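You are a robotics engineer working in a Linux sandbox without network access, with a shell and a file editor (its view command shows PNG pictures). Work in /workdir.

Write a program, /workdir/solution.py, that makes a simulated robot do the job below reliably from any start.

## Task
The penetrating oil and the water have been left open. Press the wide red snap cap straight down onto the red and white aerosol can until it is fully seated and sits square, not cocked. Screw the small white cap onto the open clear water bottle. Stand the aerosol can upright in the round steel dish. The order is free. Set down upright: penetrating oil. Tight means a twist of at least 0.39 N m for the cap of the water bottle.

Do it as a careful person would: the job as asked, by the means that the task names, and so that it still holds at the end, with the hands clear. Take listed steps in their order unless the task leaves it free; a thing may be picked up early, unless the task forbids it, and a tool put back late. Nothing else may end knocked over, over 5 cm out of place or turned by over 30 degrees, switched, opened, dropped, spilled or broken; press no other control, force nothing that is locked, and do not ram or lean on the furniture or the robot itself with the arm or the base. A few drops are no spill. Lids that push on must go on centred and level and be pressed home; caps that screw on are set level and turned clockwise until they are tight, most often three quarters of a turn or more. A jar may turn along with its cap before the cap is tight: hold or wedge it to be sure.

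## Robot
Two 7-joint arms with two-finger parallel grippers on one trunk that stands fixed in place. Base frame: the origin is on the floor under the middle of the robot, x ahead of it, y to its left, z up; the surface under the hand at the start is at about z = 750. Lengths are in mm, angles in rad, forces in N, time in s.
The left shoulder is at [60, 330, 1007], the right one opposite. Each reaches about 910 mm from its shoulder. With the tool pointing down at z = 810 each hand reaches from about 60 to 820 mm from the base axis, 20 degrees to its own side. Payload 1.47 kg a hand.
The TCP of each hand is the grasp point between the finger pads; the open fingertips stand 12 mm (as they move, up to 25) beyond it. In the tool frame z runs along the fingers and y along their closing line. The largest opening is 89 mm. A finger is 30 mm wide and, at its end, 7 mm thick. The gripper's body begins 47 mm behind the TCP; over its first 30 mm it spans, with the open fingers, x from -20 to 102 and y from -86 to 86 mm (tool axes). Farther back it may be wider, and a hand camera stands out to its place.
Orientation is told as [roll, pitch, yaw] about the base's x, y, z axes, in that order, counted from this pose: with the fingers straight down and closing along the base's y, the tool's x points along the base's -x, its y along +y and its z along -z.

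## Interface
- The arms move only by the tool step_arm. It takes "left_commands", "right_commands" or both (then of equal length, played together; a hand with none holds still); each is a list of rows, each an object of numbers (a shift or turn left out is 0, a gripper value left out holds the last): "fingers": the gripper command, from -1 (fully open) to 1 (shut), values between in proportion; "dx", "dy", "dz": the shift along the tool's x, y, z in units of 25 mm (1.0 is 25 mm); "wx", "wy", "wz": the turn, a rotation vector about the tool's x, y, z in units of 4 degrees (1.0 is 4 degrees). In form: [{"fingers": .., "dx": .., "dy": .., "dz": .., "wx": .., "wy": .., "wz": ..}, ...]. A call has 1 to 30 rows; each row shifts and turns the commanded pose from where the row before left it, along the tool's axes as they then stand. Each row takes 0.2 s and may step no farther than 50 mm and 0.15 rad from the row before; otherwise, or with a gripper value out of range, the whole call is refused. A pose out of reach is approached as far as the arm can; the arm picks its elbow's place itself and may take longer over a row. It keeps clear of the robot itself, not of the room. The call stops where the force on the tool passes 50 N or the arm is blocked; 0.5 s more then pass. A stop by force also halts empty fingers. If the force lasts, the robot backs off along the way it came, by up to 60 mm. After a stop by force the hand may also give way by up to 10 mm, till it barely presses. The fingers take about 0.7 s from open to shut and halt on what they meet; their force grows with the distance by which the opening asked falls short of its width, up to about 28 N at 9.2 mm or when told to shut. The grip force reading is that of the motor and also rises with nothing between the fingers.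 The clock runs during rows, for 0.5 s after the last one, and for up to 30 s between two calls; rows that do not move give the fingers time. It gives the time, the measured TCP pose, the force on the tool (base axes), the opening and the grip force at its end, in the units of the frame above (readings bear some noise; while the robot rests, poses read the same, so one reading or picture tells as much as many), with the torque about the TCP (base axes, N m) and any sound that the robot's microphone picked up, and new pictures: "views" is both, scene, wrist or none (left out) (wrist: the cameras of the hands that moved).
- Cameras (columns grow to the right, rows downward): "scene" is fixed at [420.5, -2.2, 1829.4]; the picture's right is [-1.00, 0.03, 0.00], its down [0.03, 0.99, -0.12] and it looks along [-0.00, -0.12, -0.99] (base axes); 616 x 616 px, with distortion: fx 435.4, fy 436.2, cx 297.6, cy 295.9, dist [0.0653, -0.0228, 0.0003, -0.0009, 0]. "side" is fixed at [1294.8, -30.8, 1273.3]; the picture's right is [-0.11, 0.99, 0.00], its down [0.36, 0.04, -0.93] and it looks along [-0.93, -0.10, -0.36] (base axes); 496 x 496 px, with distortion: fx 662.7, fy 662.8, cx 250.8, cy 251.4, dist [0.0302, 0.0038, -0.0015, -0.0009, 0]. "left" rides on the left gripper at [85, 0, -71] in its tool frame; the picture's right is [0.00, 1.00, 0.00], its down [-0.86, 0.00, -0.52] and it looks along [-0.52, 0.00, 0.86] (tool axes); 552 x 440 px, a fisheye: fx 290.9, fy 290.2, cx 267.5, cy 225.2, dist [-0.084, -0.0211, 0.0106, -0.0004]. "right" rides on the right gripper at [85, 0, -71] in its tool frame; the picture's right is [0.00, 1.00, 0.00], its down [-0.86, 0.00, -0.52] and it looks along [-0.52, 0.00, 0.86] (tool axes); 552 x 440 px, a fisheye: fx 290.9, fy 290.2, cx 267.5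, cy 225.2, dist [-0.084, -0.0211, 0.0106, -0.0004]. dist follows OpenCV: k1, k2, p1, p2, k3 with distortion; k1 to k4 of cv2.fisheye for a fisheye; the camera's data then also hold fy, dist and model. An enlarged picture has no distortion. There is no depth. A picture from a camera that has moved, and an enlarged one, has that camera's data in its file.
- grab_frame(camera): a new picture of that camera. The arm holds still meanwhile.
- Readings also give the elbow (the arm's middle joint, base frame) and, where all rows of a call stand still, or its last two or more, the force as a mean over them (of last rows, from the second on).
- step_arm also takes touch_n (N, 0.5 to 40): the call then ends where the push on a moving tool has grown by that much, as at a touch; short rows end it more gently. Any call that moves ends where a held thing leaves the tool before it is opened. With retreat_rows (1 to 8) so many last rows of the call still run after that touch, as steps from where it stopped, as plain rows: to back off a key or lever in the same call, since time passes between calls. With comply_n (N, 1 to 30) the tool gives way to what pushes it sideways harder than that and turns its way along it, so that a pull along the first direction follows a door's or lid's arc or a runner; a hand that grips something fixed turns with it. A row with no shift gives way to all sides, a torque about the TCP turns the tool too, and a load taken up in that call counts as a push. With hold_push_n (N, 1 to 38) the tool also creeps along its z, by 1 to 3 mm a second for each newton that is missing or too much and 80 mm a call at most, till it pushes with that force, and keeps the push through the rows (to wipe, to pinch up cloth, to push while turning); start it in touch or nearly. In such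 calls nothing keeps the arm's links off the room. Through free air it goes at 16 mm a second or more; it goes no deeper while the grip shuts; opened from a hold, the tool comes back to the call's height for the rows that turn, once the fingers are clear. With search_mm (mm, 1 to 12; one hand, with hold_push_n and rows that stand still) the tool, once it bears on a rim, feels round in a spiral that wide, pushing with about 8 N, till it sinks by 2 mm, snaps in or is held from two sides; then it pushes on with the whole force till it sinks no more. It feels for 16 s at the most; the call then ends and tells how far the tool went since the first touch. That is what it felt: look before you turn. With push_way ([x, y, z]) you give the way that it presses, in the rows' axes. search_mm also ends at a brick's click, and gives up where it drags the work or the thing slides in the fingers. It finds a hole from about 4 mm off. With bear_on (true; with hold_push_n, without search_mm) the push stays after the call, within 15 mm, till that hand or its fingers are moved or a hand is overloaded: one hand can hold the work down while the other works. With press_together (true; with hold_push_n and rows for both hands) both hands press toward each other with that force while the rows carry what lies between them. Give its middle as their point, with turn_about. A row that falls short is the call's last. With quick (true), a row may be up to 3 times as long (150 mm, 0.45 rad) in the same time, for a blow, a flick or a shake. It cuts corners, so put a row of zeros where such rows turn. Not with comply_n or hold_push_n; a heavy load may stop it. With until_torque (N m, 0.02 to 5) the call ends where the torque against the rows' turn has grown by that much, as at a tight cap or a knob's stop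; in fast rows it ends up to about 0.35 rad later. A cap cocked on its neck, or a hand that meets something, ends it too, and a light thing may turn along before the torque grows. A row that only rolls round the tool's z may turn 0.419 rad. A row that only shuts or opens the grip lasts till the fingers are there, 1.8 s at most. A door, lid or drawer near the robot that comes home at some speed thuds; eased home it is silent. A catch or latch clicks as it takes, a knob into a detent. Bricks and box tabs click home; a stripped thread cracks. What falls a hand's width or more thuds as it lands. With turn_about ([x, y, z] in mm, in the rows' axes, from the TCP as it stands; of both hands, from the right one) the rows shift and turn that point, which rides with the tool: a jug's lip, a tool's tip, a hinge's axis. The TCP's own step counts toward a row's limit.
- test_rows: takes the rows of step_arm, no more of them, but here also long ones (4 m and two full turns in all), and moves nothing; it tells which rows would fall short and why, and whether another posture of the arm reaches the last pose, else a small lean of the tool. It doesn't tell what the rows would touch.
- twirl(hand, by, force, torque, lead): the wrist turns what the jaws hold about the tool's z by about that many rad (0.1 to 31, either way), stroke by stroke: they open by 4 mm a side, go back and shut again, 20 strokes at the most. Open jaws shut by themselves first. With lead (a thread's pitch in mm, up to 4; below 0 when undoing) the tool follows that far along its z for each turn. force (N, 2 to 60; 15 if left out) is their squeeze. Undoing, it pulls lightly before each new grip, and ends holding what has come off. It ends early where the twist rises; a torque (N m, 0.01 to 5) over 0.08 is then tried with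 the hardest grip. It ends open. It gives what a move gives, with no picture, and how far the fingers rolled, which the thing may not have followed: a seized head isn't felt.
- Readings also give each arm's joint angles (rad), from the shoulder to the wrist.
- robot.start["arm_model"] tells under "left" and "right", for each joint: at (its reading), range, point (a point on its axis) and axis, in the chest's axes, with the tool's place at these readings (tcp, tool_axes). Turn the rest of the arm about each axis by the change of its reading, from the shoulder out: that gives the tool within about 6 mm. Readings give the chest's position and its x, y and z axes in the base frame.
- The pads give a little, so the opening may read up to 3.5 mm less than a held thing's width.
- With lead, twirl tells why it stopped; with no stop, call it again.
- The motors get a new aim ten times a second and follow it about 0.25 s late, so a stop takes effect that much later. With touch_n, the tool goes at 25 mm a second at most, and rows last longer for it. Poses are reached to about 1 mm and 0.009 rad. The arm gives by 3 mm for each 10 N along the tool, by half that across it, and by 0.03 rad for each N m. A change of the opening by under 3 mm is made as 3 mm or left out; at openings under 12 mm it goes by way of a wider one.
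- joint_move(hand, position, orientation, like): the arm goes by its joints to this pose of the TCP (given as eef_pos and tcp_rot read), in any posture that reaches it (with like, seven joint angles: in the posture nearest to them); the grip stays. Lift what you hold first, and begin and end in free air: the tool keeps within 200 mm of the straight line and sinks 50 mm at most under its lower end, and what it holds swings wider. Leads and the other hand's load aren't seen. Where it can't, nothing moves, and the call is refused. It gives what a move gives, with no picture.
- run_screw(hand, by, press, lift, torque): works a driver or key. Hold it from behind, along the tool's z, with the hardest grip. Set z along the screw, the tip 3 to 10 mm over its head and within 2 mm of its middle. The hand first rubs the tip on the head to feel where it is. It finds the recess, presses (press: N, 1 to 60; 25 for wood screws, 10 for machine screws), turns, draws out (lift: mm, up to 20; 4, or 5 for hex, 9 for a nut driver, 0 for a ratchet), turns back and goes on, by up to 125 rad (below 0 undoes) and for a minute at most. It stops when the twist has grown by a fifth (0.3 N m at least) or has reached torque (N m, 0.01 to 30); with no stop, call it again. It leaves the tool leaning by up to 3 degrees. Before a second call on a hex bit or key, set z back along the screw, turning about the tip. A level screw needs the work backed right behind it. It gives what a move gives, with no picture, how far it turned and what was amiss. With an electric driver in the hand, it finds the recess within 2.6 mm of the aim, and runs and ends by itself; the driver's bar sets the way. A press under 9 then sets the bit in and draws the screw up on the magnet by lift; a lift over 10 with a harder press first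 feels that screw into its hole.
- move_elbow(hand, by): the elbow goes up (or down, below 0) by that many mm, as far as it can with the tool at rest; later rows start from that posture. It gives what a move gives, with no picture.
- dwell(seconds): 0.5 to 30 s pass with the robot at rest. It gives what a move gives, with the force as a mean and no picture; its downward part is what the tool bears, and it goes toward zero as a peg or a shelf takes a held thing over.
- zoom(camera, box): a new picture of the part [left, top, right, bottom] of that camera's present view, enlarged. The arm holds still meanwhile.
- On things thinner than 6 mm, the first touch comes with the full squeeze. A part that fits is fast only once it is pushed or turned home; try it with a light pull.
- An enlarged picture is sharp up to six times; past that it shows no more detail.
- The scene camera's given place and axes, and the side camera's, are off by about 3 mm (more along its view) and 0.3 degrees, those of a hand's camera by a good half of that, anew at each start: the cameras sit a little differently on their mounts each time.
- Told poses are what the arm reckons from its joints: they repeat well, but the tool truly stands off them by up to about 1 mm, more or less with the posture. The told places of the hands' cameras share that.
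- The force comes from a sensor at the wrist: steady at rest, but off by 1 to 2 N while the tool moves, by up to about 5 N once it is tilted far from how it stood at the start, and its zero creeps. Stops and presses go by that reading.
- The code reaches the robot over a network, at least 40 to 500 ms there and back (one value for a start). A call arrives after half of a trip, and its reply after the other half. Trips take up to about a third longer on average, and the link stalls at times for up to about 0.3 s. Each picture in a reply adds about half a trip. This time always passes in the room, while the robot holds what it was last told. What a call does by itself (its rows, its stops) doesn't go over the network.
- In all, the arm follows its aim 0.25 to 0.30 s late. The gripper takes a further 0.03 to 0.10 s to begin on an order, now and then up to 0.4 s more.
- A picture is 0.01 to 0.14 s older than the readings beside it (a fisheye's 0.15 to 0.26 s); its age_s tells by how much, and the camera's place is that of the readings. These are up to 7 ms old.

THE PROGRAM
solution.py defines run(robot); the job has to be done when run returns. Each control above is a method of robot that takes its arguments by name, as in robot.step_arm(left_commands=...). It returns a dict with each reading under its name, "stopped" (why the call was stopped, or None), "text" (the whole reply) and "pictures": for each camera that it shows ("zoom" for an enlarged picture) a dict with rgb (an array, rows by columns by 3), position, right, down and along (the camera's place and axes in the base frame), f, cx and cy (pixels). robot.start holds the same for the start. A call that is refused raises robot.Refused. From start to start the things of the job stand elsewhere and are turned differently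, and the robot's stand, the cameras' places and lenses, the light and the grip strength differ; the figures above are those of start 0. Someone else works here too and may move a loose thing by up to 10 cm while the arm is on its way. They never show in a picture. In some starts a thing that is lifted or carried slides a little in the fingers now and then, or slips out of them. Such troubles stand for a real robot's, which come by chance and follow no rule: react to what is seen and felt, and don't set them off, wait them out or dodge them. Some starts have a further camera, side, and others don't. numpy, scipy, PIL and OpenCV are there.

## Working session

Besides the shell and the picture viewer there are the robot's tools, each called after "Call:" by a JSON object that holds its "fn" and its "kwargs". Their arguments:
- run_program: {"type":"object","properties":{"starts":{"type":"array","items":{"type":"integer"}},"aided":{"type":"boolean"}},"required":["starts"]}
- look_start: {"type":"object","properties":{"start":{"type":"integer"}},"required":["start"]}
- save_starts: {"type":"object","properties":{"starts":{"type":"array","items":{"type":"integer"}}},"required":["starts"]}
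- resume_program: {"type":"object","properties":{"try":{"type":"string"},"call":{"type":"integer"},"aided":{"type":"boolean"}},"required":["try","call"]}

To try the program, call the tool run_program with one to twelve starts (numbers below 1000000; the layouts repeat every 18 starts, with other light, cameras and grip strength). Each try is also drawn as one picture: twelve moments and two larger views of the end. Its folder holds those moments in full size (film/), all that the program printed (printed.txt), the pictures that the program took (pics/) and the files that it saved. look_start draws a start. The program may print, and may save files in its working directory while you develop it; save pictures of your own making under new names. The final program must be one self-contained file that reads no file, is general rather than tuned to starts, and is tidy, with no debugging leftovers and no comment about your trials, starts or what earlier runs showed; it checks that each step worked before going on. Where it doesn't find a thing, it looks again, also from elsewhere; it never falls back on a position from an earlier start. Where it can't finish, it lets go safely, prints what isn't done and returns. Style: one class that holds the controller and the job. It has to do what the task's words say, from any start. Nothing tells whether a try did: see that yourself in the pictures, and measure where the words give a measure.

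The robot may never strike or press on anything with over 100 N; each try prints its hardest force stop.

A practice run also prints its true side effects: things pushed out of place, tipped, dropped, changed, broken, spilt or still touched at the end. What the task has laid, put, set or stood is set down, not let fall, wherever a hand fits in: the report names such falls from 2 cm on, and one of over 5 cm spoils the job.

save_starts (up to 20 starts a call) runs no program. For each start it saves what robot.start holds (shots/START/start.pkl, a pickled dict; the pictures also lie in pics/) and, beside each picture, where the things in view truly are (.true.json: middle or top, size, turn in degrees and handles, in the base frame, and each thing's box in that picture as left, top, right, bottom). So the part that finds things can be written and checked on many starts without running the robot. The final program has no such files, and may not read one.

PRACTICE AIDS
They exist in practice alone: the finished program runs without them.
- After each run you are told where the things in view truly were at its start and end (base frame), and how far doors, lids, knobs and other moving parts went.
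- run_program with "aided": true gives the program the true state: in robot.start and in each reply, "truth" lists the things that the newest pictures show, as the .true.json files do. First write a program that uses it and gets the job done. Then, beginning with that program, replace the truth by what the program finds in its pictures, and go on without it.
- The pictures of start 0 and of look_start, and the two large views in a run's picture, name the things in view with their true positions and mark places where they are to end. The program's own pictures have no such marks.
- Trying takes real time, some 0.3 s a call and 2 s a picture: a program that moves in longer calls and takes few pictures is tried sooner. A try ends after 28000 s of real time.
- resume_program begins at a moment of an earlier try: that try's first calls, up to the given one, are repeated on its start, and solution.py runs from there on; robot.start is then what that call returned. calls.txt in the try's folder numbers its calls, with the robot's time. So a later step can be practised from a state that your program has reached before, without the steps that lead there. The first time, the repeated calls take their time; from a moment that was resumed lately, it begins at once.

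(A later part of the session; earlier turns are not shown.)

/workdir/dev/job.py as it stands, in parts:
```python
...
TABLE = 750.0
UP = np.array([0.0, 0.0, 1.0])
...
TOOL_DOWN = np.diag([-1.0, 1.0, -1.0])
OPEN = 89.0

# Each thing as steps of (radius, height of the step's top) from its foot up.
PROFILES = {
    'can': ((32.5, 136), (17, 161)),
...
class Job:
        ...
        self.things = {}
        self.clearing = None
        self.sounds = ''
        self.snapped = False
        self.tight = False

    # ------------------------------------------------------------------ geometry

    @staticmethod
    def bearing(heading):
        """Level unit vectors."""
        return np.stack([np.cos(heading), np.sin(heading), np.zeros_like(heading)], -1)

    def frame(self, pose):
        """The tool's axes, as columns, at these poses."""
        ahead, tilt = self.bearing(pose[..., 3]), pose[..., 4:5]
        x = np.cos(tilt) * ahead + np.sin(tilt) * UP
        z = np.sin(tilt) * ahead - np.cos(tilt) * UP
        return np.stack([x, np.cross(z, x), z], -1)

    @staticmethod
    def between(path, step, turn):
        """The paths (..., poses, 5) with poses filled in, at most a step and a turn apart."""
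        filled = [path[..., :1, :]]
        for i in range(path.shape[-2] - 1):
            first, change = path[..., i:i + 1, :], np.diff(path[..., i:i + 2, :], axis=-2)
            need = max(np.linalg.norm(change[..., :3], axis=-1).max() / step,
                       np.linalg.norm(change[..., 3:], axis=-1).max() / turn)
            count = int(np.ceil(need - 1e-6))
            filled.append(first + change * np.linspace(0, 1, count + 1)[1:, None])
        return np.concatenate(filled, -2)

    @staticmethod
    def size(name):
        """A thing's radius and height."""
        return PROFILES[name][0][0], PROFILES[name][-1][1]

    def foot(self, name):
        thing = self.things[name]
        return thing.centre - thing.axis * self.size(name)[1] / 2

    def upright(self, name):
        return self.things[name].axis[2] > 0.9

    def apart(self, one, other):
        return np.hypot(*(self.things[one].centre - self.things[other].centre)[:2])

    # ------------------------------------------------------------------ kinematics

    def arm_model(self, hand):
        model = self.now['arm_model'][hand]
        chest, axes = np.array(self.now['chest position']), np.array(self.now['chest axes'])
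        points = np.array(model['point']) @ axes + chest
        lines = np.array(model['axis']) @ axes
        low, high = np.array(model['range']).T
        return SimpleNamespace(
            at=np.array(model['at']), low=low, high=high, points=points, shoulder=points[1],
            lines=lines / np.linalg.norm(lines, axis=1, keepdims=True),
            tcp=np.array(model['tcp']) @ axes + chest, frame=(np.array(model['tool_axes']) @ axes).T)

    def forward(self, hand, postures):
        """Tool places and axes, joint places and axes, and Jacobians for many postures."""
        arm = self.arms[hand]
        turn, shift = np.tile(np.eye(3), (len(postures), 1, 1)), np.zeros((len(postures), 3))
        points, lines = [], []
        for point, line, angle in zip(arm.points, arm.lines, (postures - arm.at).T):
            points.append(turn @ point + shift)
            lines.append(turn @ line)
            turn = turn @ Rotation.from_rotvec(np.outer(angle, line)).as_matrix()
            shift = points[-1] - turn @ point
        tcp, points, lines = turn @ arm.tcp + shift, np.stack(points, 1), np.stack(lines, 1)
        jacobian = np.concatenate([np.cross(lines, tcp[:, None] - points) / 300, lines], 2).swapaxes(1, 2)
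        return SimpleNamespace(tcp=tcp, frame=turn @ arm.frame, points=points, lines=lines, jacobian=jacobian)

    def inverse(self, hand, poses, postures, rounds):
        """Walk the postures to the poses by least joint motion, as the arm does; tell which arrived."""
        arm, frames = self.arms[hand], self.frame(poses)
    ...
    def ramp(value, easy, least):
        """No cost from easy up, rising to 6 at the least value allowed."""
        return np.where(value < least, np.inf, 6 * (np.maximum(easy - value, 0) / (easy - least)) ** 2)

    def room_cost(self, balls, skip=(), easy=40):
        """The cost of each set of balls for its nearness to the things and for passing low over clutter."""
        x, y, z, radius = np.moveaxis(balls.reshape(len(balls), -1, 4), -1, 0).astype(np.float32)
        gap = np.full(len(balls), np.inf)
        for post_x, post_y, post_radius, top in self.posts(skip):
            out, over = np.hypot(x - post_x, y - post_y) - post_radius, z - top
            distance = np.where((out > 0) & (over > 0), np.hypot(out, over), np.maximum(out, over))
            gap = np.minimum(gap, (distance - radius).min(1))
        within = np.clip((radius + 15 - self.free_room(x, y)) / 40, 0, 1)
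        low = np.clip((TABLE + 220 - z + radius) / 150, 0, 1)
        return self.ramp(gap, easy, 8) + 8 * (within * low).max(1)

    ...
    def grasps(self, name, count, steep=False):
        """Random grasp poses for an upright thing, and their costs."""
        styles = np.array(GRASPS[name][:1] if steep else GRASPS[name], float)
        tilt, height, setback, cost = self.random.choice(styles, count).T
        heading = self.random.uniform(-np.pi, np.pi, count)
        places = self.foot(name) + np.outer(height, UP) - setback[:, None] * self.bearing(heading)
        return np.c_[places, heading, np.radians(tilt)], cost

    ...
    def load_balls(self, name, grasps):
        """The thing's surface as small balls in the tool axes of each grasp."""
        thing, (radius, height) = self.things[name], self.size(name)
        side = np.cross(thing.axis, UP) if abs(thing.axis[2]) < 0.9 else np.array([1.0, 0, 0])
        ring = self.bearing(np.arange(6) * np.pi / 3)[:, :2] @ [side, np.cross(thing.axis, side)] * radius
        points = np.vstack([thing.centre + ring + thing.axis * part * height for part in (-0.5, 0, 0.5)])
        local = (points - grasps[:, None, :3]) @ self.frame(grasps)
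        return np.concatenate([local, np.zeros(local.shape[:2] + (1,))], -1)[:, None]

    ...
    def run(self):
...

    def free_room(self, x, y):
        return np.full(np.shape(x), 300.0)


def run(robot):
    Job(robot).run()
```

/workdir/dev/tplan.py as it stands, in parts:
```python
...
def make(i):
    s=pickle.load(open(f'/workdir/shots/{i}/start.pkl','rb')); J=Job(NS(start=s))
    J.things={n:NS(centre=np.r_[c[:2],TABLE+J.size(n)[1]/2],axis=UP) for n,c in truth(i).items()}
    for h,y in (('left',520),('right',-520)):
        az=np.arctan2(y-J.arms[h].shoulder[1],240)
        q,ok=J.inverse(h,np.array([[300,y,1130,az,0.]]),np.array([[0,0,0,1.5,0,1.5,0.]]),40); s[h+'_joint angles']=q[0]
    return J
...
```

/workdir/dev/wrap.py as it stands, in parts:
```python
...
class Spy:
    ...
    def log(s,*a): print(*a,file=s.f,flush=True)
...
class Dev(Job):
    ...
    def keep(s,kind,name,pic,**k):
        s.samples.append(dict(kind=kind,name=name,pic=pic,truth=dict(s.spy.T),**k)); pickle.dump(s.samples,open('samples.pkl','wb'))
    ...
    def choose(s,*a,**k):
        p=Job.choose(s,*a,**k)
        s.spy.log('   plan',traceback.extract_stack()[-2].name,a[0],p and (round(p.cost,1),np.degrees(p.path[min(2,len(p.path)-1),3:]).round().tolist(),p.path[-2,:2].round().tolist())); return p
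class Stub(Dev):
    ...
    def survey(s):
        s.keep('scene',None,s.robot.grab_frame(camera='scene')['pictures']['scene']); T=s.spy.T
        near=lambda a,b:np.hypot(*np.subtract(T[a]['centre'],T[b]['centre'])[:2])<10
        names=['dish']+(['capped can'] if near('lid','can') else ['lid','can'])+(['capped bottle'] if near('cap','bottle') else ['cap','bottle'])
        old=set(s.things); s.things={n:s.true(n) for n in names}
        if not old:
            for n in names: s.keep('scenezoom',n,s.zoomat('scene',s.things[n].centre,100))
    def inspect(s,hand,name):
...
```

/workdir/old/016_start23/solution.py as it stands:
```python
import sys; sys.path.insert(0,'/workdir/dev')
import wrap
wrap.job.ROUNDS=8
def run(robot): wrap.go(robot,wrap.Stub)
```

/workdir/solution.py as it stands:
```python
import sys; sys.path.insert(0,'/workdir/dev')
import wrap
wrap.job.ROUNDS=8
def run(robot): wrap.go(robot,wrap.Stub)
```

View /workdir/runs/016_start23/film.png

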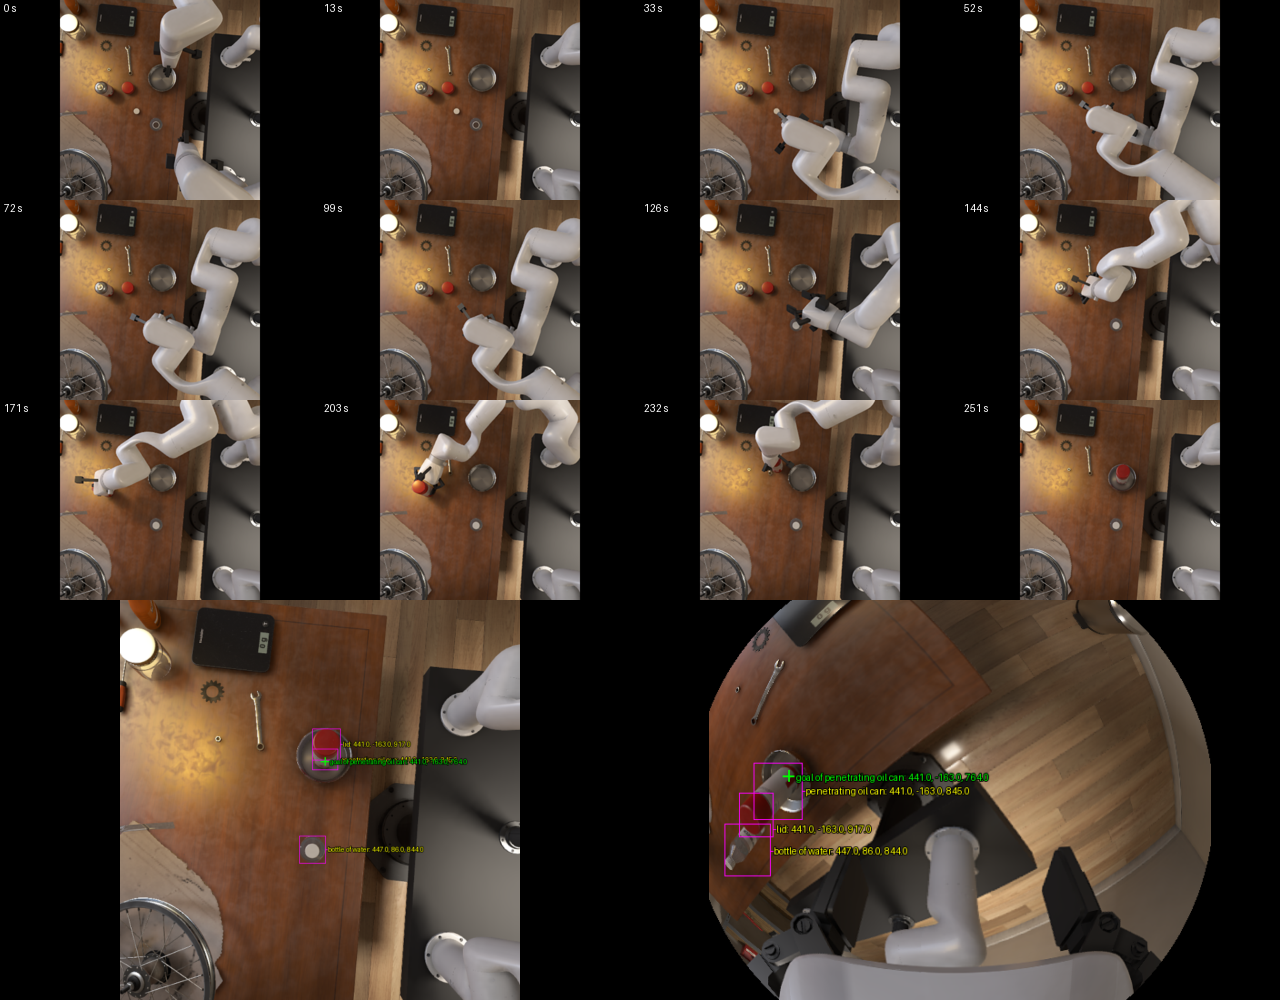

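```bash
cd /workdir/dev; python - <<'E'
s=open('job.py').read()
i=s.index("    def free_room(self, x, y):")
j=s.index("def run(robot):")
s=s[:i]+'''    @staticmethod
    def project(picture, points):
        """Pixel places of points."""
        axes = np.array([picture['right'], picture['down'], picture['along']], np.float32)
        local = (points - np.asarray(picture['position'])).astype(np.float32) @ axes.T
        off = np.hypot(local[..., 0], local[..., 1]) + 1e-6
        bend = list(picture.get('dist', (0, 0)))
        if picture.get('model') == 'fisheye':
            slope = np.arctan2(off, local[..., 2])
        else:
            slope, bend = off / np.maximum(local[..., 2], off / 1.5), bend[:2]
        scale = slope * np.polyval(np.float32([*bend[::-1], 1]), slope ** 2) / off
        focus = np.float32([picture['f'], picture.get('fy', picture['f'])])
        return local[..., :2] * scale[..., None] * focus + np.float32([picture['cx'], picture['cy']])

    @staticmethod
    def colours(picture, blur):
        """Logarithmic colours, whose differences depend neither on the light nor on the colour cast."""
        return np.log(cv2.GaussianBlur(picture['rgb'].astype(np.float32), (0, 0), blur) + 10)

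    @staticmethod
    def sample(image, pixels):
        """The image at rows of pixel places; NaN outside it."""
        return cv2.remap(image, pixels.astype(np.float32), None, cv2.INTER_LINEAR, borderValue=(np.nan,) * 3)

    def rings(self, name, thing, margin):
        """Points round a thing's foot and top, a margin outside it."""
        radius, height = self.size(name)
        side = np.cross(thing.axis, UP) if abs(thing.axis[2]) < 0.9 else np.array([1.0, 0, 0])
        ring = self.bearing(np.arange(12) * np.pi / 6)[:, :2] @ [side, np.cross(thing.axis, side)]
        return np.vstack([thing.centre + ring * (radius + margin) + thing.axis * end * (height / 2 + margin)
                          for end in (-1, 1)])

    def map_clutter(self, picture):
        """Map how far each place on the table is from anything that is neither bare wood nor a thing of the job."""
        colours = self.colours(picture, 1.0)
        known = np.zeros(colours.shape[:2], np.uint8)
        for name, thing in self.things.items():
            outline = cv2.convexHull(self.project(picture, self.rings(name, thing, 14)))
            cv2.fillConvexPoly(known, outline.astype(np.int32), 1)
        pixels = self.project(picture, TABLE_GRID)
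        table = self.sample(colours, pixels)
        warmth = table[..., :1] - table[..., 1:]
        grey = (warmth < 0.5 * np.nanpercentile(warmth, 70, axis=(0, 1))).all(-1)
        edges = cv2.morphologyEx(np.nan_to_num(table), cv2.MORPH_GRADIENT, np.ones((3, 3))).max(2) > 0.35
        clutter = grey | edges | np.isnan(table[..., 0])
        clutter &= ~(self.sample(known.astype(np.float32), pixels) > 0.5)
        clutter &= TABLE_GRID[..., 0] > min(thing.centre[0] for thing in self.things.values()) - 20
        clutter = ndimage.binary_opening(clutter, np.ones((2, 2)))
        self.clearing = ndimage.distance_transform_edt(~clutter) * CELL

    def free_room(self, x, y):
        """How far these places are from clutter."""
        if self.clearing is None:
            return np.full(np.shape(x), 300.0)
        rows = np.clip((x - TABLE_GRID[0, 0, 0]) / CELL + 0.5, 0, TABLE_GRID.shape[0] - 1).astype(int)
        columns = np.clip((y - TABLE_GRID[0, 0, 1]) / CELL + 0.5, 0, TABLE_GRID.shape[1] - 1).astype(int)
        return self.clearing[rows, columns]


'''+s[j:]
s=s.replace("OPEN = 89.0\n","OPEN = 89.0\nCELL = 4.0\nTABLE_GRID = np.stack(np.mgrid[120:1100:CELL, -640:640:CELL, TABLE:TABLE + 1], -1)[:, :, 0]\n")
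a=s.index("        thing, (radius, height) = self.things[name], self.size(name)\n        side =")
b=s.index("        local = (points - grasps[:, None, :3])")
s=s[:a]+"        foot, top = np.split(self.rings(name, self.things[name], 0)[::2], 2)\n        points = np.vstack([foot, (foot + top) / 2, top])\n"+s[b:]
open('job.py','w').write(s)
s=open('wrap.py').read()
s=s.replace("s.keep('scene',None,s.robot.grab_frame(camera='scene')['pictures']['scene']); T=s.spy.T","pic=s.robot.grab_frame(camera='scene')['pictures']['scene']; s.keep('scene',None,pic); T=s.spy.T")
s=s.replace("        if not old:\n            for n in names: s.keep(","        s.map_clutter(pic)\n        if True:\n            for n in set(names)-old: s.keep(")
s=s.replace("(round(p.cost,1)","(round(float(p.cost),1)")
open('wrap.py','w').write(s)
E
cat > tclut.py <<'E'
from tplan import *
import cv2
out=[]
for i in (108,109,114,119,120,125,130,141):
    J=make(i); J.map_clutter(J.pictures['scene']); p=J.pictures['scene']
    rgb=J.sample(p['rgb'].astype(np.float32),J.project(p,TABLE_GRID)); rgb=np.nan_to_num(rgb); rgb[J.clearing==0]=rgb[J.clearing==0]*.4+[0,120,120]; out.append(rgb)
cv2.imwrite('../pics/m.png',np.vstack([np.hstack(out[:4]),np.hstack(out[4:])])[...,::-1].astype(np.uint8))
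E
python tclut.py; sed -i 's/ROUNDS=8/ROUNDS=10/' ../solution.py
```

```text
(no output)
```

View /workdir/pics/m.png

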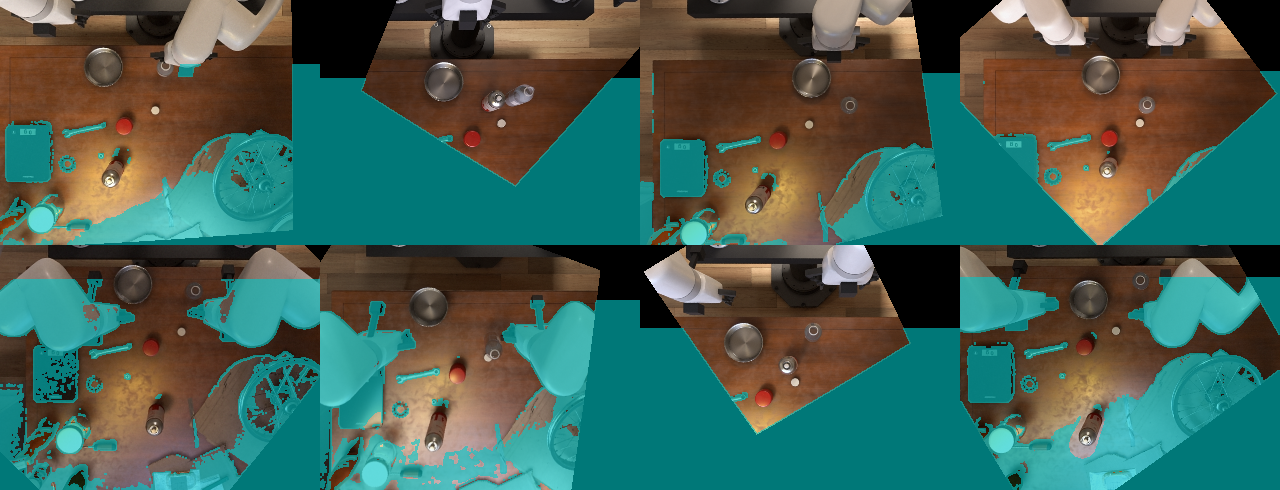

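```bash
cd /workdir/dev; python - <<'E'
s=open('job.py').read()
s=s.replace("grey = (warmth < 0.5 * np.nanpercentile(warmth, 70, axis=(0, 1))).all(-1)","grey = (warmth < np.nanpercentile(warmth, 70, axis=(0, 1)) - (0.3, 0.5)).all(-1)")
s=s.replace("np.ones((3, 3))).max(2) > 0.35","np.ones((3, 3))).max(2) > 0.7")
s=s.replace("return self.ramp(gap, easy, 8) + 8 * (within * low).max(1)","return self.ramp(gap, easy, 8) + 5 * (within * low).max(1) + 15 * (within * low).mean(1)")
open('job.py','w').write(s)
E
python tclut.py
```

```text
(no output)
```

Call:
{"fn": "run_program", "kwargs": {"starts": [144,145,146,148,150,152,155,157,159,161], "aided": true}}

```text
start 144: the program ran to its end; ended at 252 s after 161 calls; force stops 0; side effects: none; picture: runs/017_start144/film.png
truly, at the start (base frame, mm): penetrating oil can middle [791.0, -176.0, 831.0], turned 106.0 degrees; bottle of water middle [397.0, 17.0, 844.0], turned 19.0 degrees; nipple dish top [392.0, -219.0, 764.0], turned -41.0 degrees; steel parts dish middle [392.0, -219.0, 771.0], turned -41.0 degrees; cap of the water bottle middle [560.0, -20.0, 758.0], turned -90.0 degrees; lid middle [620.0, -140.0, 773.0], turned -90.0 degrees; spoke nipple middle [675.0, 306.0, 878.0], turned 32.0 degrees; spanner middle [635.0, -300.0, 754.0], turned -78.0 degrees; spoke nipple middle [663.0, 340.0, 876.0], turned 37.0 degrees; spoke nipple middle [719.0, 250.0, 875.0], turned 34.0 degrees
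truly, at the end (base frame, mm): penetrating oil can middle [391.0, -218.0, 845.0], turned 113.0 degrees; bottle of water middle [397.0, 17.0, 844.0], turned 19.0 degrees; nipple dish top [392.0, -219.0, 764.0], turned -41.0 degrees; lid middle [391.0, -218.0, 917.0], turned -95.0 degrees
truly, parts that move: spoke 4 anticlockwise of the valve hole turns from 0 (shut) to 25 (open) degrees: -0 at the start, -0 to -0 on the way, -0 at the end; spoke 5 anticlockwise of the valve hole turns from 0 (shut) to 25 (open) degrees: 0 at the start, 0 to 0 on the way, 0 at the end; spoke 6 anticlockwise of the valve hole turns from 0 (shut) to 25 (open) degrees: -0 at the start, -0 to -0 on the way, -0 at the end; spoke 3 anticlockwise of the valve hole turns from 0 (shut) to 25 (open) degrees: -0 at the start, -0 to -0 on the way, -0 at the end; spoke 2 anticlockwise of the valve hole turns from 0 (shut) to 25 (open) degrees: -0 at the start, -0 to -0 on the way, -0 at the end; spoke 8 anticlockwise of the valve hole turns from 0 (shut) to 25 (open) degrees: 0 at the start, 0 to 0 on the way, 0 at the end; spoke 7 anticlockwise of the valve hole turns from 0 (shut) to 25 (open) degrees: 0 at the start, 0 to 0 on the way, 0 at the end; spoke 9 anticlockwise of the valve hole turns from 0 (shut) to 25 (open) degrees: 0 at the start, 0 to 0 on the way, 0 at the end
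[113] turned 255.67256967424942 0.58

start 145: the program ran to its end; ended at 14 s after 9 calls; force stops 0; side effects: none; picture: runs/017_start145/film.png
truly, at the start (base frame, mm): penetrating oil can middle [531.0, 33.0, 831.0], turned 2.0 degrees; bottle of water middle [512.0, 126.0, 844.0], turned 126.0 degrees; nipple dish top [451.0, -148.0, 764.0], turned 172.0 degrees; steel parts dish middle [451.0, -148.0, 771.0], turned 172.0 degrees; cap of the water bottle middle [610.0, 80.0, 758.0], turned -90.0 degrees
truly, at the end (base frame, mm): penetrating oil can middle [531.0, 33.0, 831.0], turned 2.0 degrees; bottle of water middle [512.0, 126.0, 844.0], turned 126.0 degrees; nipple dish top [451.0, -148.0, 764.0], turned 172.0 degrees
wrap.py", line 74, in go
    try: cls(spy).run()
         ~~~~~~~~~~~~^^
  File "/workdir/dev/job.py", line 772, in run
    self.survey()
    ~~~~~~~~~~~^^
  File "/workdir/dev/wrap.py", line 59, in survey
    names=['dish']+(['capped can'] if near('lid','can') else ['lid','can'])+(['capped bottle'] if near('cap','bottle') else ['cap','bottle'])
                                      ~~~~^^^^^^^^^^^^^
  File "/workdir/dev/wrap.py", line 58, in <lambda>
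    near=lambda a,b:np.hypot(*np.subtract(T[a]['centre'],T[b]['centre'])[:2])<10
                                          ~^^^
KeyError: 'lid'

start 146: the program ran to its end; ended at 266 s after 158 calls; force stops 0; side effects: none; picture: runs/017_start146/film.png
truly, at the start (base frame, mm): penetrating oil can middle [758.0, -50.0, 831.0], turned -77.0 degrees; bottle of water middle [532.0, 188.0, 844.0], turned -23.0 degrees; nipple dish top [470.0, -75.0, 764.0], turned 20.0 degrees; steel parts dish middle [470.0, -75.0, 771.0], turned 20.0 degrees; lid middle [720.0, -140.0, 773.0], turned -90.0 degrees; cap of the water bottle middle [660.0, -20.0, 758.0], turned -90.0 degrees
truly, at the end (base frame, mm): penetrating oil can middle [470.0, -75.0, 845.0], turned -80.0 degrees; bottle of water middle [532.0, 189.0, 844.0], turned -23.0 degrees; nipple dish top [470.0, -75.0, 764.0], turned 20.0 degrees; cap of the water bottle middle [532.0, 189.0, 934.0], turned -38.0 degrees
truly, parts that move: spoke 5 anticlockwise of the valve hole turns from 0 (shut) to 25 (open) degrees: 0 at the start, 0 to 0 on the way, 0 at the end; spoke 3 anticlockwise of the valve hole turns from 0 (shut) to 25 (open) degrees: -0 at the start, -0 to -0 on the way, -0 at the end; spoke 4 anticlockwise of the valve hole turns from 0 (shut) to 25 (open) degrees: -0 at the start, -0 to -0 on the way, -0 at the end; spoke 6 anticlockwise of the valve hole turns from 0 (shut) to 25 (open) degrees: -0 at the start, -0 to -0 on the way, -0 at the end; spoke 2 anticlockwise of the valve hole turns from 0 (shut) to 25 (open) degrees: -0 at the start, -0 to -0 on the way, -0 at the end; spoke 7 anticlockwise of the valve hole turns from 0 (shut) to 25 (open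) degrees: 0 at the start, 0 to 0 on the way, 0 at the end; spoke 8 anticlockwise of the valve hole turns from 0 (shut) to 25 (open) degrees: 0 at the start, 0 to 0 on the way, 0 at the end; spoke 9 anticlockwise of the valve hole turns from 0 (shut) to 25 (open) degrees: 0 at the start, 0 to 0 on the way, 0 at the end
[118] turned 273.03579259708823 0.56

start 148: the program ran to its end; ended at 13 s after 9 calls; force stops 0; side effects: none; picture: runs/017_start148/film.png
truly, at the start (base frame, mm): penetrating oil can middle [589.0, -41.0, 831.0], turned -105.0 degrees; bottle of water middle [471.0, 49.0, 844.0], turned -47.0 degrees; nipple dish top [506.0, -216.0, 764.0], turned 109.0 degrees; steel parts dish middle [506.0, -216.0, 771.0], turned 109.0 degrees
truly, at the end (base frame, mm): penetrating oil can middle [589.0, -41.0, 831.0], turned -105.0 degrees; bottle of water middle [471.0, 49.0, 844.0], turned -47.0 degrees; nipple dish top [506.0, -216.0, 764.0], turned 109.0 degrees
wrap.py", line 74, in go
    try: cls(spy).run()
         ~~~~~~~~~~~~^^
  File "/workdir/dev/job.py", line 772, in run
    self.survey()
    ~~~~~~~~~~~^^
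  File "/workdir/dev/wrap.py", line 59, in survey
    names=['dish']+(['capped can'] if near('lid','can') else ['lid','can'])+(['capped bottle'] if near('cap','bottle') else ['cap','bottle'])
                                      ~~~~^^^^^^^^^^^^^
  File "/workdir/dev/wrap.py", line 58, in <lambda>
    near=lambda a,b:np.hypot(*np.subtract(T[a]['centre'],T[b]['centre'])[:2])<10
                                          ~^^^
KeyError: 'lid'

start 150: the program ran to its end; ended at 279 s after 162 calls; force stops 0; side effects: none; picture: runs/017_start150/film.png
truly, at the start (base frame, mm): penetrating oil can middle [883.0, -157.0, 831.0], turned 155.0 degrees; bottle of water middle [532.0, 182.0, 844.0], turned 103.0 degrees; nipple dish top [428.0, 42.0, 764.0], turned -80.0 degrees; steel parts dish middle [428.0, 42.0, 771.0], turned -80.0 degrees; lid middle [670.0, -90.0, 773.0], turned -90.0 degrees; cap of the water bottle middle [610.0, 30.0, 758.0], turned -90.0 degrees
truly, at the end (base frame, mm): penetrating oil can middle [426.0, 43.0, 845.0], turned 157.0 degrees; bottle of water middle [531.0, 184.0, 844.0], turned 99.0 degrees; nipple dish top [428.0, 42.0, 764.0], turned -80.0 degrees; cap of the water bottle middle [531.0, 184.0, 934.0], turned 8.0 degrees
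truly, parts that move: kitchen scale tare button slides from 0 (shut) to 2 (open) mm: -0 at the start, -0 to -0 on the way, -0 at the end; spoke 5 anticlockwise of the valve hole turns from 0 (shut) to 25 (open) degrees: 0 at the start, 0 to 0 on the way, 0 at the end; spoke 6 anticlockwise of the valve hole turns from 0 (shut) to 25 (open) degrees: -0 at the start, -0 to -0 on the way, -0 at the end; spoke 3 anticlockwise of the valve hole turns from 0 (shut) to 25 (open) degrees: -0 at the start, -0 to -0 on the way, -0 at the end; spoke 4 anticlockwise of the valve hole turns from 0 (shut) to 25 (open) degrees: -0 at the start, -0 to -0 on the way, -0 at the end; spoke 8 anticlockwise of the valve hole turns from 0 (shut) to 25 (open) degrees: 0 at the start, 0 to 0 on the way, 0 at the end; spoke 7 anticlockwise of the valve hole turns from 0 (shut) to 25 (open) degrees: 0 at the start, 0 to 0 on the way, 0 at the end; spoke 2 anticlockwise of the valve hole turns from 0 (shut) to 25 (open) degrees: -0 at the start, -0 to -0 on the way, -0 at the end
[122] turned 253.88631486895784 0.47

start 152: the program ran to its end; ended at 319 s after 182 calls; force stops 0; side effects: none; picture: runs/017_start152/film.png
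truly, at the start (base frame, mm): penetrating oil can middle [774.0, 21.0, 831.0], turned -49.0 degrees; bottle of water middle [416.0, 151.0, 844.0], turned 93.0 degrees; nipple dish top [333.0, -133.0, 764.0], turned 59.0 degrees; steel parts dish middle [333.0, -133.0, 771.0], turned 59.0 degrees; cap of the water bottle middle [460.0, 80.0, 758.0], turned -90.0 degrees; lid middle [520.0, -40.0, 773.0], turned -90.0 degrees; spoke nipple middle [594.0, 376.0, 878.0], turned 31.0 degrees; spoke nipple middle [619.0, 350.0, 875.0], turned 34.0 degrees; spanner middle [535.0, -200.0, 754.0], turned -78.0 degrees; spoke nipple middle [575.0, 406.0, 878.0], turned 32.0 degrees; spoke nipple middle [563.0, 440.0, 876.0], turned 37.0 degrees; axle nut middle [640.0, -135.0, 754.0], turned -90.0 degrees; spoke nipple middle [558.0, 474.0, 870.0], turned 27.0 degrees
truly, at the end (base frame, mm): penetrating oil can middle [334.0, -133.0, 845.0], turned -59.0 degrees; bottle of water middle [417.0, 150.0, 844.0], turned 93.0 degrees; nipple dish top [333.0, -133.0, 764.0], turned 59.0 degrees; spoke nipple middle [558.0, 474.0, 870.0], turned 27.0 degrees; spoke nipple middle [561.0, 509.0, 863.0], turned 42.0 degrees; spoke nipple middle [563.0, 440.0, 876.0], turned 37.0 degrees; spoke nipple middle [575.0, 406.0, 878.0], turned 32.0 degrees; spoke nipple middle [594.0, 376.0, 878.0], turned 31.0 degrees; spoke 4 anticlockwise of the valve hole middle [628.0, 467.0, 867.0], turned to -0.0 degrees (shut 0.0, open 25.0); spoke 2 anticlockwise of the valve hole middle [627.0, 483.0, 862.0], turned to -0.0 degrees (shut 0.0, open 25.0); spoke 3 anticlockwise of the valve hole middle [621.0, 458.0, 842.0], turned to -0.0 degrees (shut 0.0, open 25.0); cap of the water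 bottle middle [417.0, 150.0, 934.0], turned -17.0 degrees; spoke 5 anticlockwise of the valve hole middle [624.0, 442.0, 842.0], turned to 0.0 degrees (shut 0.0, open 25.0); spoke nipple middle [619.0, 350.0, 875.0], turned 34.0 degrees; kitchen scale tare button middle [544.0, -475.0, 769.0], slid to -0.0 (shut 0.0, open 2.0); lid middle [334.0, -133.0, 916.0], turned -77.0 degrees
truly, parts that move: kitchen scale tare button slides from 0 (shut) to 2 (open) mm: -0 at the start, -0 to -0 on the way, -0 at the end; spoke 6 anticlockwise of the valve hole turns from 0 (shut) to 25 (open) degrees: -0 at the start, -0 to -0 on the way, -0 at the end; spoke 8 anticlockwise of the valve hole turns from 0 (shut) to 25 (open) degrees: 0 at the start, 0 to 0 on the way, 0 at the end; spoke 4 anticlockwise of the valve hole turns from 0 (shut) to 25 (open) degrees: -0 at the start, -0 to -0 on the way, -0 at the end; spoke 5 anticlockwise of the valve hole turns from 0 (shut) to 25 (open) degrees: 0 at the start, 0 to 0 on the way, 0 at the end; spoke 7 anticlockwise of the valve hole turns from 0 (shut) to 25 (open) degrees: 0 at the start, 0 to 0 on the way, 0 at the end; spoke 3 anticlockwise of the valve hole turns from 0 (shut) to 25 (open) degrees: -0 at the start, -0 to -0 on the way, -0 at the end; spoke 2 anticlockwise of the valve hole turns from 0 (shut) to 25 (open) degrees: -0 at the start, -0 to -0 on the way, -0 at the end
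[165] turned 547.5774210233469 0.58

start 155: the program ran to its end; ended at 133 s after 98 calls; force stops 0; side effects: none; picture: runs/017_start155/film.png
truly, at the start (base frame, mm): penetrating oil can middle [779.0, -39.0, 831.0], turned 14.0 degrees; bottle of water middle [542.0, 105.0, 844.0], turned 101.0 degrees; nipple dish top [422.0, -72.0, 764.0], turned -118.0 degrees; steel parts dish middle [422.0, -72.0, 771.0], turned -118.0 degrees; lid middle [670.0, -40.0, 773.0], turned -90.0 degrees; cap of the water bottle middle [610.0, 80.0, 758.0], turned -90.0 degrees
truly, at the end (base frame, mm): penetrating oil can middle [422.0, -70.0, 845.0], turned -6.0 degrees; bottle of water middle [542.0, 105.0, 844.0], turned 101.0 degrees; nipple dish top [422.0, -72.0, 764.0], turned -118.0 degrees
truly, parts that move: kitchen scale tare button slides from 0 (shut) to 2 (open) mm: -0 at the start, -0 to -0 on the way, -0 at the end; spoke 10 anticlockwise of the valve hole turns from 0 (shut) to 25 (open) degrees: 0 at the start, 0 to 0 on the way, 0 at the end; degreaser spray trigger turns from 0 (shut) to 20 (open) degrees: -0 at the start, -0 to -0 on the way, -0 at the end

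start 157: the program ran to its end; ended at 287 s after 157 calls; force stops 0; side effects: none; picture: runs/017_start157/film.png
truly, at the start (base frame, mm): penetrating oil can middle [678.0, 9.0, 831.0], turned 100.0 degrees; bottle of water middle [507.0, 304.0, 844.0], turned -168.0 degrees; nipple dish top [413.0, -32.0, 764.0], turned -67.0 degrees; steel parts dish middle [413.0, -32.0, 771.0], turned -67.0 degrees; lid middle [620.0, -90.0, 773.0], turned -90.0 degrees; cap of the water bottle middle [560.0, 30.0, 758.0], turned -90.0 degrees; spoke 6 anticlockwise of the valve hole middle [756.0, 359.0, 867.0], turned to -0.0 degrees (shut 0.0, open 25.0); spoke 4 anticlockwise of the valve hole middle [728.0, 418.0, 867.0], turned to -0.0 degrees (shut 0.0, open 25.0); spoke 5 anticlockwise of the valve hole middle [724.0, 392.0, 842.0], turned to 0.0 degrees (shut 0.0, open 25.0); spoke 3 anticlockwise of the valve hole middle [721.0, 408.0, 842.0], turned to -0.0 degrees (shut 0.0, open 25.0); spoke 8 anticlockwise of the valve hole middle [768.0, 349.0, 868.0], turned to 0.0 degrees (shut 0.0, open 25.0); spoke 2 anticlockwise of the valve hole middle [727.0, 433.0, 862.0], turned to -0.0 degrees (shut 0.0, open 25.0)
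truly, at the end (base frame, mm): penetrating oil can middle [412.0, -32.0, 845.0], turned 90.0 degrees; bottle of water middle [508.0, 305.0, 844.0], turned -168.0 degrees; nipple dish top [413.0, -32.0, 764.0], turned -67.0 degrees; cap of the water bottle middle [508.0, 305.0, 934.0], turned -20.0 degrees
truly, parts that move: spoke 6 anticlockwise of the valve hole turns from 0 (shut) to 25 (open) degrees: -0 at the start, -0 to -0 on the way, -0 at the end; spoke 4 anticlockwise of the valve hole turns from 0 (shut) to 25 (open) degrees: -0 at the start, -0 to -0 on the way, -0 at the end; spoke 5 anticlockwise of the valve hole turns from 0 (shut) to 25 (open) degrees: 0 at the start, 0 to 0 on the way, 0 at the end; spoke 3 anticlockwise of the valve hole turns from 0 (shut) to 25 (open) degrees: -0 at the start, -0 to -0 on the way, -0 at the end; spoke 8 anticlockwise of the valve hole turns from 0 (shut) to 25 (open) degrees: 0 at the start, 0 to 0 on the way, 0 at the end; spoke 2 anticlockwise of the valve hole turns from 0 (shut) to 25 (open) degrees: -0 at the start, -0 to -0 on the way, -0 at the end; spoke 7 anticlockwise of the valve hole turns from 0 (shut) to 25 (open) degrees: 0 at the start, 0 to 0 on the way, 0 at the end; kitchen scale tare button slides from 0 (shut) to 2 (open) mm: -0 at the start, -0 to -0 on the way, -0 at the end
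[129] turned 254.98166646615832 0.56

start 159: the program ran to its end; ended at 167 s after 93 calls; force stops 0; side effects: none; picture: runs/017_start159/film.png
truly, at the start (base frame, mm): penetrating oil can middle [821.0, -111.0, 831.0], turned -150.0 degrees; bottle of water middle [267.0, 81.0, 844.0], turned 139.0 degrees; nipple dish top [336.0, -123.0, 764.0], turned 88.0 degrees; spoke 6 anticlockwise of the valve hole middle [656.0, 309.0, 867.0], turned to -0.0 degrees (shut 0.0, open 25.0); spoke 8 anticlockwise of the valve hole middle [669.0, 299.0, 868.0], turned to 0.0 degrees (shut 0.0, open 25.0); spoke 4 anticlockwise of the valve hole middle [628.0, 367.0, 867.0], turned to -0.0 degrees (shut 0.0, open 25.0); spoke 5 anticlockwise of the valve hole middle [624.0, 342.0, 842.0], turned to 0.0 degrees (shut 0.0, open 25.0); spoke 7 anticlockwise of the valve hole middle [665.0, 292.0, 842.0], turned to 0.0 degrees (shut 0.0, open 25.0); spoke 3 anticlockwise of the valve hole middle [621.0, 358.0, 842.0], turned to -0.0 degrees (shut 0.0, open 25.0); steel parts dish middle [336.0, -123.0, 771.0], turned 88.0 degrees; spoke 2 anticlockwise of the valve hole middle [627.0, 383.0, 862.0], turned to -0.0 degrees (shut 0.0, open 25.0); spoke 9 anticlockwise of the valve hole middle [678.0, 284.0, 836.0], turned to 0.0 degrees (shut 0.0, open 25.0); cap of the water bottle middle [460.0, -20.0, 758.0], turned -90.0 degrees; lid middle [520.0, -140.0, 773.0], turned -90.0 degrees; spoke 10 anticlockwise of the valve hole middle [728.0, 283.0, 850.0], turned to 0.0 degrees (shut 0.0, open 25.0); spoke 12 anticlockwise of the valve hole middle [744.0, 286.0, 848.0], turned to 0.0 degrees (shut 0.0, open 25.0)
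truly, at the end (base frame, mm): penetrating oil can middle [821.0, -111.0, 831.0], turned -150.0 degrees; bottle of water middle [268.0, 81.0, 844.0], turned 137.0 degrees; nipple dish top [336.0, -123.0, 764.0], turned 88.0 degrees; kitchen scale tare button middle [544.0, -575.0, 769.0], slid to -0.0 (shut 0.0, open 2.0); spoke 2 anticlockwise of the valve hole middle [627.0, 383.0, 862.0], turned to -0.0 degrees (shut 0.0, open 25.0); spoke 4 anticlockwise of the valve hole middle [628.0, 367.0, 867.0], turned to -0.0 degrees (shut 0.0, open 25.0)
truly, parts that move: spoke 6 anticlockwise of the valve hole turns from 0 (shut) to 25 (open) degrees: -0 at the start, -0 to -0 on the way, -0 at the end; spoke 8 anticlockwise of the valve hole turns from 0 (shut) to 25 (open) degrees: 0 at the start, 0 to 0 on the way, 0 at the end; spoke 4 anticlockwise of the valve hole turns from 0 (shut) to 25 (open) degrees: -0 at the start, -0 to -0 on the way, -0 at the end; spoke 5 anticlockwise of the valve hole turns from 0 (shut) to 25 (open) degrees: 0 at the start, 0 to 0 on the way, 0 at the end; spoke 7 anticlockwise of the valve hole turns from 0 (shut) to 25 (open) degrees: 0 at the start, 0 to 0 on the way, 0 at the end; spoke 3 anticlockwise of the valve hole turns from 0 (shut) to 25 (open) degrees: -0 at the start, -0 to -0 on the way, -0 at the end; spoke 2 anticlockwise of the valve hole turns from 0 (shut) to 25 (open) degrees: -0 at the start, -0 to -0 on the way, -0 at the end; spoke 9 anticlockwise of the valve hole turns from 0 (shut) to 25 (open) degrees: 0 at the start, 0 to 0 on the way, 0 at the end
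[122] turned 254.32047912131728 0.59
[161] the right hand was stopped in row 10 (right hand): the held thing left the tool; the commanded pose is now the measured one
lid fell

start 161: the program ran to its end; ended at 158 s after 102 calls; force stops 0; side effects: none; picture: runs/017_start161/film.png
truly, at the start (base frame, mm): penetrating oil can middle [814.0, -166.0, 831.0], turned -145.0 degrees; bottle of water middle [491.0, 45.0, 844.0], turned 158.0 degrees; nipple dish top [357.0, -201.0, 764.0], turned -89.0 degrees; cap of the water bottle middle [560.0, 30.0, 758.0], turned -90.0 degrees; steel parts dish middle [357.0, -201.0, 771.0], turned -89.0 degrees; lid middle [620.0, -90.0, 773.0], turned -90.0 degrees
truly, at the end (base frame, mm): penetrating oil can middle [358.0, -201.0, 845.0], turned -154.0 degrees; bottle of water middle [491.0, 45.0, 844.0], turned 158.0 degrees; nipple dish top [357.0, -201.0, 764.0], turned -89.0 degrees; lid middle [358.0, -201.0, 917.0], turned -91.0 degrees
truly, parts that move: spoke 6 anticlockwise of the valve hole turns from 0 (shut) to 25 (open) degrees: -0 at the start, -0 to -0 on the way, -0 at the end; spoke 4 anticlockwise of the valve hole turns from 0 (shut) to 25 (open) degrees: -0 at the start, -0 to -0 on the way, -0 at the end; spoke 2 anticlockwise of the valve hole turns from 0 (shut) to 25 (open) degrees: -0 at the start, -0 to -0 on the way, -0 at the end; spoke 3 anticlockwise of the valve hole turns from 0 (shut) to 25 (open) degrees: -0 at the start, -0 to -0 on the way, -0 at the end; spoke 8 anticlockwise of the valve hole turns from 0 (shut) to 25 (open) degrees: 0 at the start, 0 to 0 on the way, 0 at the end; kitchen scale tare button slides from 0 (shut) to 2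 (open) mm: -0 at the start, -0 to -0 on the way, -0 at the end; degreaser spray trigger turns from 0 (shut) to 20 (open) degrees: -0 at the start, -0 to -0 on the way, -0 at the end
```

```bash
cd /workdir/runs; echo 152; grep -A1 -E 'screw_cap' 017_start152/log.txt | cut -c1-125 | sed -n 1,32p; echo 159; tail -22 017_start159/log.txt | cut -c1-150; echo 150; grep -A1 screw_cap 017_start150/log.txt | tail -24 | cut -c1-110; grep plan 017_start155/log.txt | head -8;  grep plan 017_start161/log.txt | head -8
```

```text
152
67 [112.0] screw_cap/fingers/step r [415.2, 149.9, 957.9] F [0.0, 0.4, 0.1] Mz 0.01 w 47.5 0.0  
68 [115.6] screw_cap/move/step r [416.0, 149.6, 957.9] F [0.0, 0.3, -0.1] Mz 0.0 w 47.5 0.0  
69 [117.3] grip/fingers/step r [415.7, 150.3, 958.2] F [-2.0, 2.7, 1.8] Mz 0.0 w 31.7 27.4  
--
70 [118.3] screw_cap/move/step r [415.3, 150.1, 958.3] F [-1.0, 3.2, 1.5] Mz -0.01 w 31.7 28.1  
        ~ cap [417, 149, 937] 0 -116
71 [119.2] screw_cap/move/step r [415.3, 150.0, 958.3] F [-1.2, 3.1, 1.8] Mz -0.02 w 31.7 27.8  
72 [121.2] screw_cap/fingers/step r [414.8, 150.3, 956.9] F [0.1, 0.2, -0.2] Mz 0.01 w 47.5 0.0  
        ~ cap [417, 150, 937] 0 -116
73 [127.2] screw_cap/move/step r [415.0, 149.8, 957.7] F [-0.1, 0.3, 0.0] Mz 0.01 w 47.5 0.1  
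        ~ cap [416, 150, 937] 0 -116
--
75 [135.9] screw_cap/move/step r [415.0, 149.8, 956.7] F [0.4, 1.7, -0.2] Mz -0.03 w 31.7 28.2  
        ~ bottle [416, 150, 844] 1 94
--
76 [137.7] screw_cap/move/step r [415.1, 149.4, 956.6] F [0.1, 1.9, -0.1] Mz 0.0 w 31.7 27.9  
        ~ bottle [417, 150, 844] 1 94
77 [139.9] screw_cap/fingers/step r [414.8, 149.7, 957.8] F [0.1, 0.5, 0.1] Mz 0.01 w 47.5 0.1  
        ~ bottle [417, 151, 844] 1 94
--
78 [145.8] screw_cap/move/step r [415.5, 150.1, 957.7] F [-0.1, 0.3, -0.2] Mz 0.0 w 47.5 0.1  
79 [147.6] grip/fingers/step r [415.5, 150.2, 957.7] F [-0.1, 0.3, -0.4] Mz 0.0 w 31.2 27.6  
80 [152.7] screw_cap/move/step r [415.3, 150.3, 956.4] F [-0.2, 0.8, 0.0] Mz -0.31 w 31.2 27.7 stopped in row 22 (right hand)
        ~ bottle [417, 150, 844] 0 94
--
81 [154.1] screw_cap/move/step r [414.9, 150.4, 956.5] F [-0.2, 1.0, -0.1] Mz -0.26 w 31.2 27.8  
        ~ cap [416, 150, 934] 1 -11
82 [155.7] screw_cap/move/step r [414.6, 150.3, 956.5] F [0.3, 0.7, 0.2] Mz 0.06 w 31.2 28.1  
        ~ bottle [417, 150, 844] 1 93
83 [157.2] screw_cap/move/step r [414.5, 150.7, 956.6] F [-0.1, 0.1, 0.4] Mz 0.31 w 31.2 27.7  
        ~ cap [416, 151, 934] 1 -13
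84 [158.8] screw_cap/move/step r [414.3, 150.8, 956.6] F [-0.3, 0.2, 0.0] Mz 0.47 w 31.2 27.8  
159
74 [132.4] move/step l [270.6, 85.3, 901.4] F [-0.5, -0.5, 0.5] Mz 0.08 w 88.7 0.1  
75 [133.7] move/step l [270.7, 86.7, 991.6] F [-0.4, -0.7, 0.5] Mz 0.06 w 88.7 0.0  
76 [136.0] travel/jump l [310.4, 520.2, 1137.7] F [0.0, 0.1, -0.3] Mz 0.0 w 88.7 0.1  
77 [136.8] travel/jump l [309.8, 520.1, 1137.0] F [0.0, -0.1, 0.0] Mz 0.0 w 88.7 0.0  
   plan <genexpr> left None
   plan <genexpr> right (5.6, [-47.0, 35.0], [821.0, -111.0])
79 [138.5] fetch/fingers/step r [310.1, -519.8, 1136.9] F [0.0, -0.3, -0.2] Mz -0.01 w 88.4 0.1  
80 [140.4] fetch/travel/jump r [529.7, -440.3, 1075.3] F [-0.1, -0.2, 0.3] Mz 0.01 w 88.4 0.0  
81 [142.8] fetch/travel/jump r [628.4, -131.9, 949.6] F [-0.1, -0.5, -0.3] Mz 0.03 w 88.4 0.0  
82 [144.7] travel/move/step r [628.3, -131.0, 950.1] F [-0.2, -0.4, -0.3] Mz 0.03 w 88.4 0.1  
84 [151.5] creep/move/step r [520.2, -139.3, 850.7] F [0.0, -0.5, -0.1] Mz 0.01 w 88.4 0.0  
86 [152.6] fetch/move/step r [520.5, -139.4, 850.8] F [0.1, -0.4, 0.0] Mz 0.0 w 88.4 0.1  
87 [156.1] creep/move/step r [520.2, -139.2, 781.0] F [-0.2, -0.5, 0.0] Mz 0.03 w 88.4 0.1  
88 [157.9] grip/fingers/step r [519.9, -138.8, 781.6] F [-0.4, -0.4, 0.5] Mz 0.02 w 59.8 25.1  
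        ~ lid [521, -140, 773] 0 -90
89 [160.6] fetch/move/step r [706.6, -124.7, 963.1] F [-0.6, -0.2, -0.7] Mz 0.0 w 0.0 22.1 stopped in row 10 (right hand): the held thing left the too
        ~ lid [699, -102, 774] 179 -144
!! the right hand was stopped in row 10 (right hand): the held thing left the tool; the commanded pose is now the measured one
90 [162.1] fingers/step r [706.8, -124.8, 963.0] F [-0.1, -0.4, -0.4] Mz 0.01 w 88.7 0.0  
        ~ lid [699, -102, 773] 180 -144
91 [165.2] travel/jump r [310.8, -520.0, 1136.9] F [0.1, -0.1, -0.1] Mz -0.01 w 88.7 0.1  
92 [166.8] travel/jump r [309.5, -520.2, 1136.9] F [-0.1, 0.1, -0.1] Mz -0.02 w 88.7 0.1  
150
54 [98.3] screw_cap/move/step l [533.5, 185.0, 958.4] F [-0.1, 0.3, 0.2] Mz -0.01 w 48.4 0.0  
55 [99.5] grip/fingers/step l [533.4, 185.1, 958.4] F [-0.6, 0.4, 0.1] Mz 0.0 w 31.2 27.7  
--
56 [104.6] screw_cap/move/step l [533.4, 184.6, 957.4] F [-0.8, 0.2, 0.1] Mz -0.34 w 31.2 27.8 stopped in row 
        ~ bottle [532, 184, 844] 0 101
--
57 [106.0] screw_cap/move/step l [533.4, 184.7, 957.4] F [-0.5, 0.5, 0.2] Mz -0.34 w 31.2 28.1  
        ~ bottle [532, 185, 844] 0 101
58 [107.6] screw_cap/move/step l [533.1, 184.3, 957.3] F [-0.7, -0.6, 0.2] Mz 0.05 w 31.2 27.7  
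59 [109.1] screw_cap/move/step l [533.1, 184.2, 957.3] F [-0.8, -1.2, 0.3] Mz 0.3 w 31.2 28.2  
60 [110.7] screw_cap/move/step l [533.5, 184.3, 957.4] F [-1.8, -1.7, 0.4] Mz 0.43 w 31.2 28.5  
61 [112.3] screw_cap/move/step l [533.0, 184.4, 957.3] F [-0.7, -2.4, 0.2] Mz 0.44 w 31.2 28.1  
62 [113.8] screw_cap/move/step l [533.4, 184.2, 957.4] F [-1.0, -2.3, 0.3] Mz 0.48 w 31.2 28.0  
63 [115.4] screw_cap/move/step l [533.1, 184.3, 957.4] F [-0.5, -2.4, 0.2] Mz 0.47 w 31.2 28.1  
64 [117.0] screw_cap/move/step l [532.9, 184.4, 957.4] F [-0.6, -2.3, 0.2] Mz 0.53 w 31.2 27.6  
65 [118.5] screw_cap/move/step l [533.3, 184.1, 957.4] F [-1.6, -2.0, 0.2] Mz 0.53 w 31.2 27.7  
66 [120.1] screw_cap/move/step l [532.4, 184.2, 957.5] F [-1.3, -2.3, 0.4] Mz 0.29 w 31.2 28.1  
        ~ bottle [531, 185, 844] 0 99
--
67 [121.7] screw_cap/move/step l [532.9, 184.2, 957.5] F [-1.9, -2.1, 0.4] Mz 0.47 w 31.2 27.8  
        ~ bottle [532, 185, 844] 0 98
--
68 [122.8] screw_cap/fingers/step l [533.5, 184.9, 957.5] F [-0.2, 0.2, 0.1] Mz -0.01 w 48.4 0.1  
        ~ bottle [531, 185, 844] 0 99
   plan plan_hold left (0.5, [-115.0, 0.0], [542.0, 105.0])
   plan plan_hold right (5.0, [166.0, -68.0], [455.0, 127.0])
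   plan <genexpr> left None
   plan plan_hold right (2.3, [-48.0, 0.0], [542.0, 105.0])
   plan plan_hold left (6.1, [163.0, -58.0], [452.0, 132.0])
   plan <genexpr> right None
   plan <genexpr> left None
   plan <genexpr> right None
   plan plan_hold left (0.5, [-123.0, 0.0], [491.0, 45.0])
   plan plan_hold right (5.0, [172.0, -68.0], [402.0, 58.0])
   plan <genexpr> left None
   plan plan_hold right (0.5, [-49.0, 0.0], [491.0, 45.0])
   plan plan_hold left (5.6, [168.0, -68.0], [403.0, 64.0])
   plan <genexpr> right None
   plan <genexpr> left None
   plan <genexpr> right None
```

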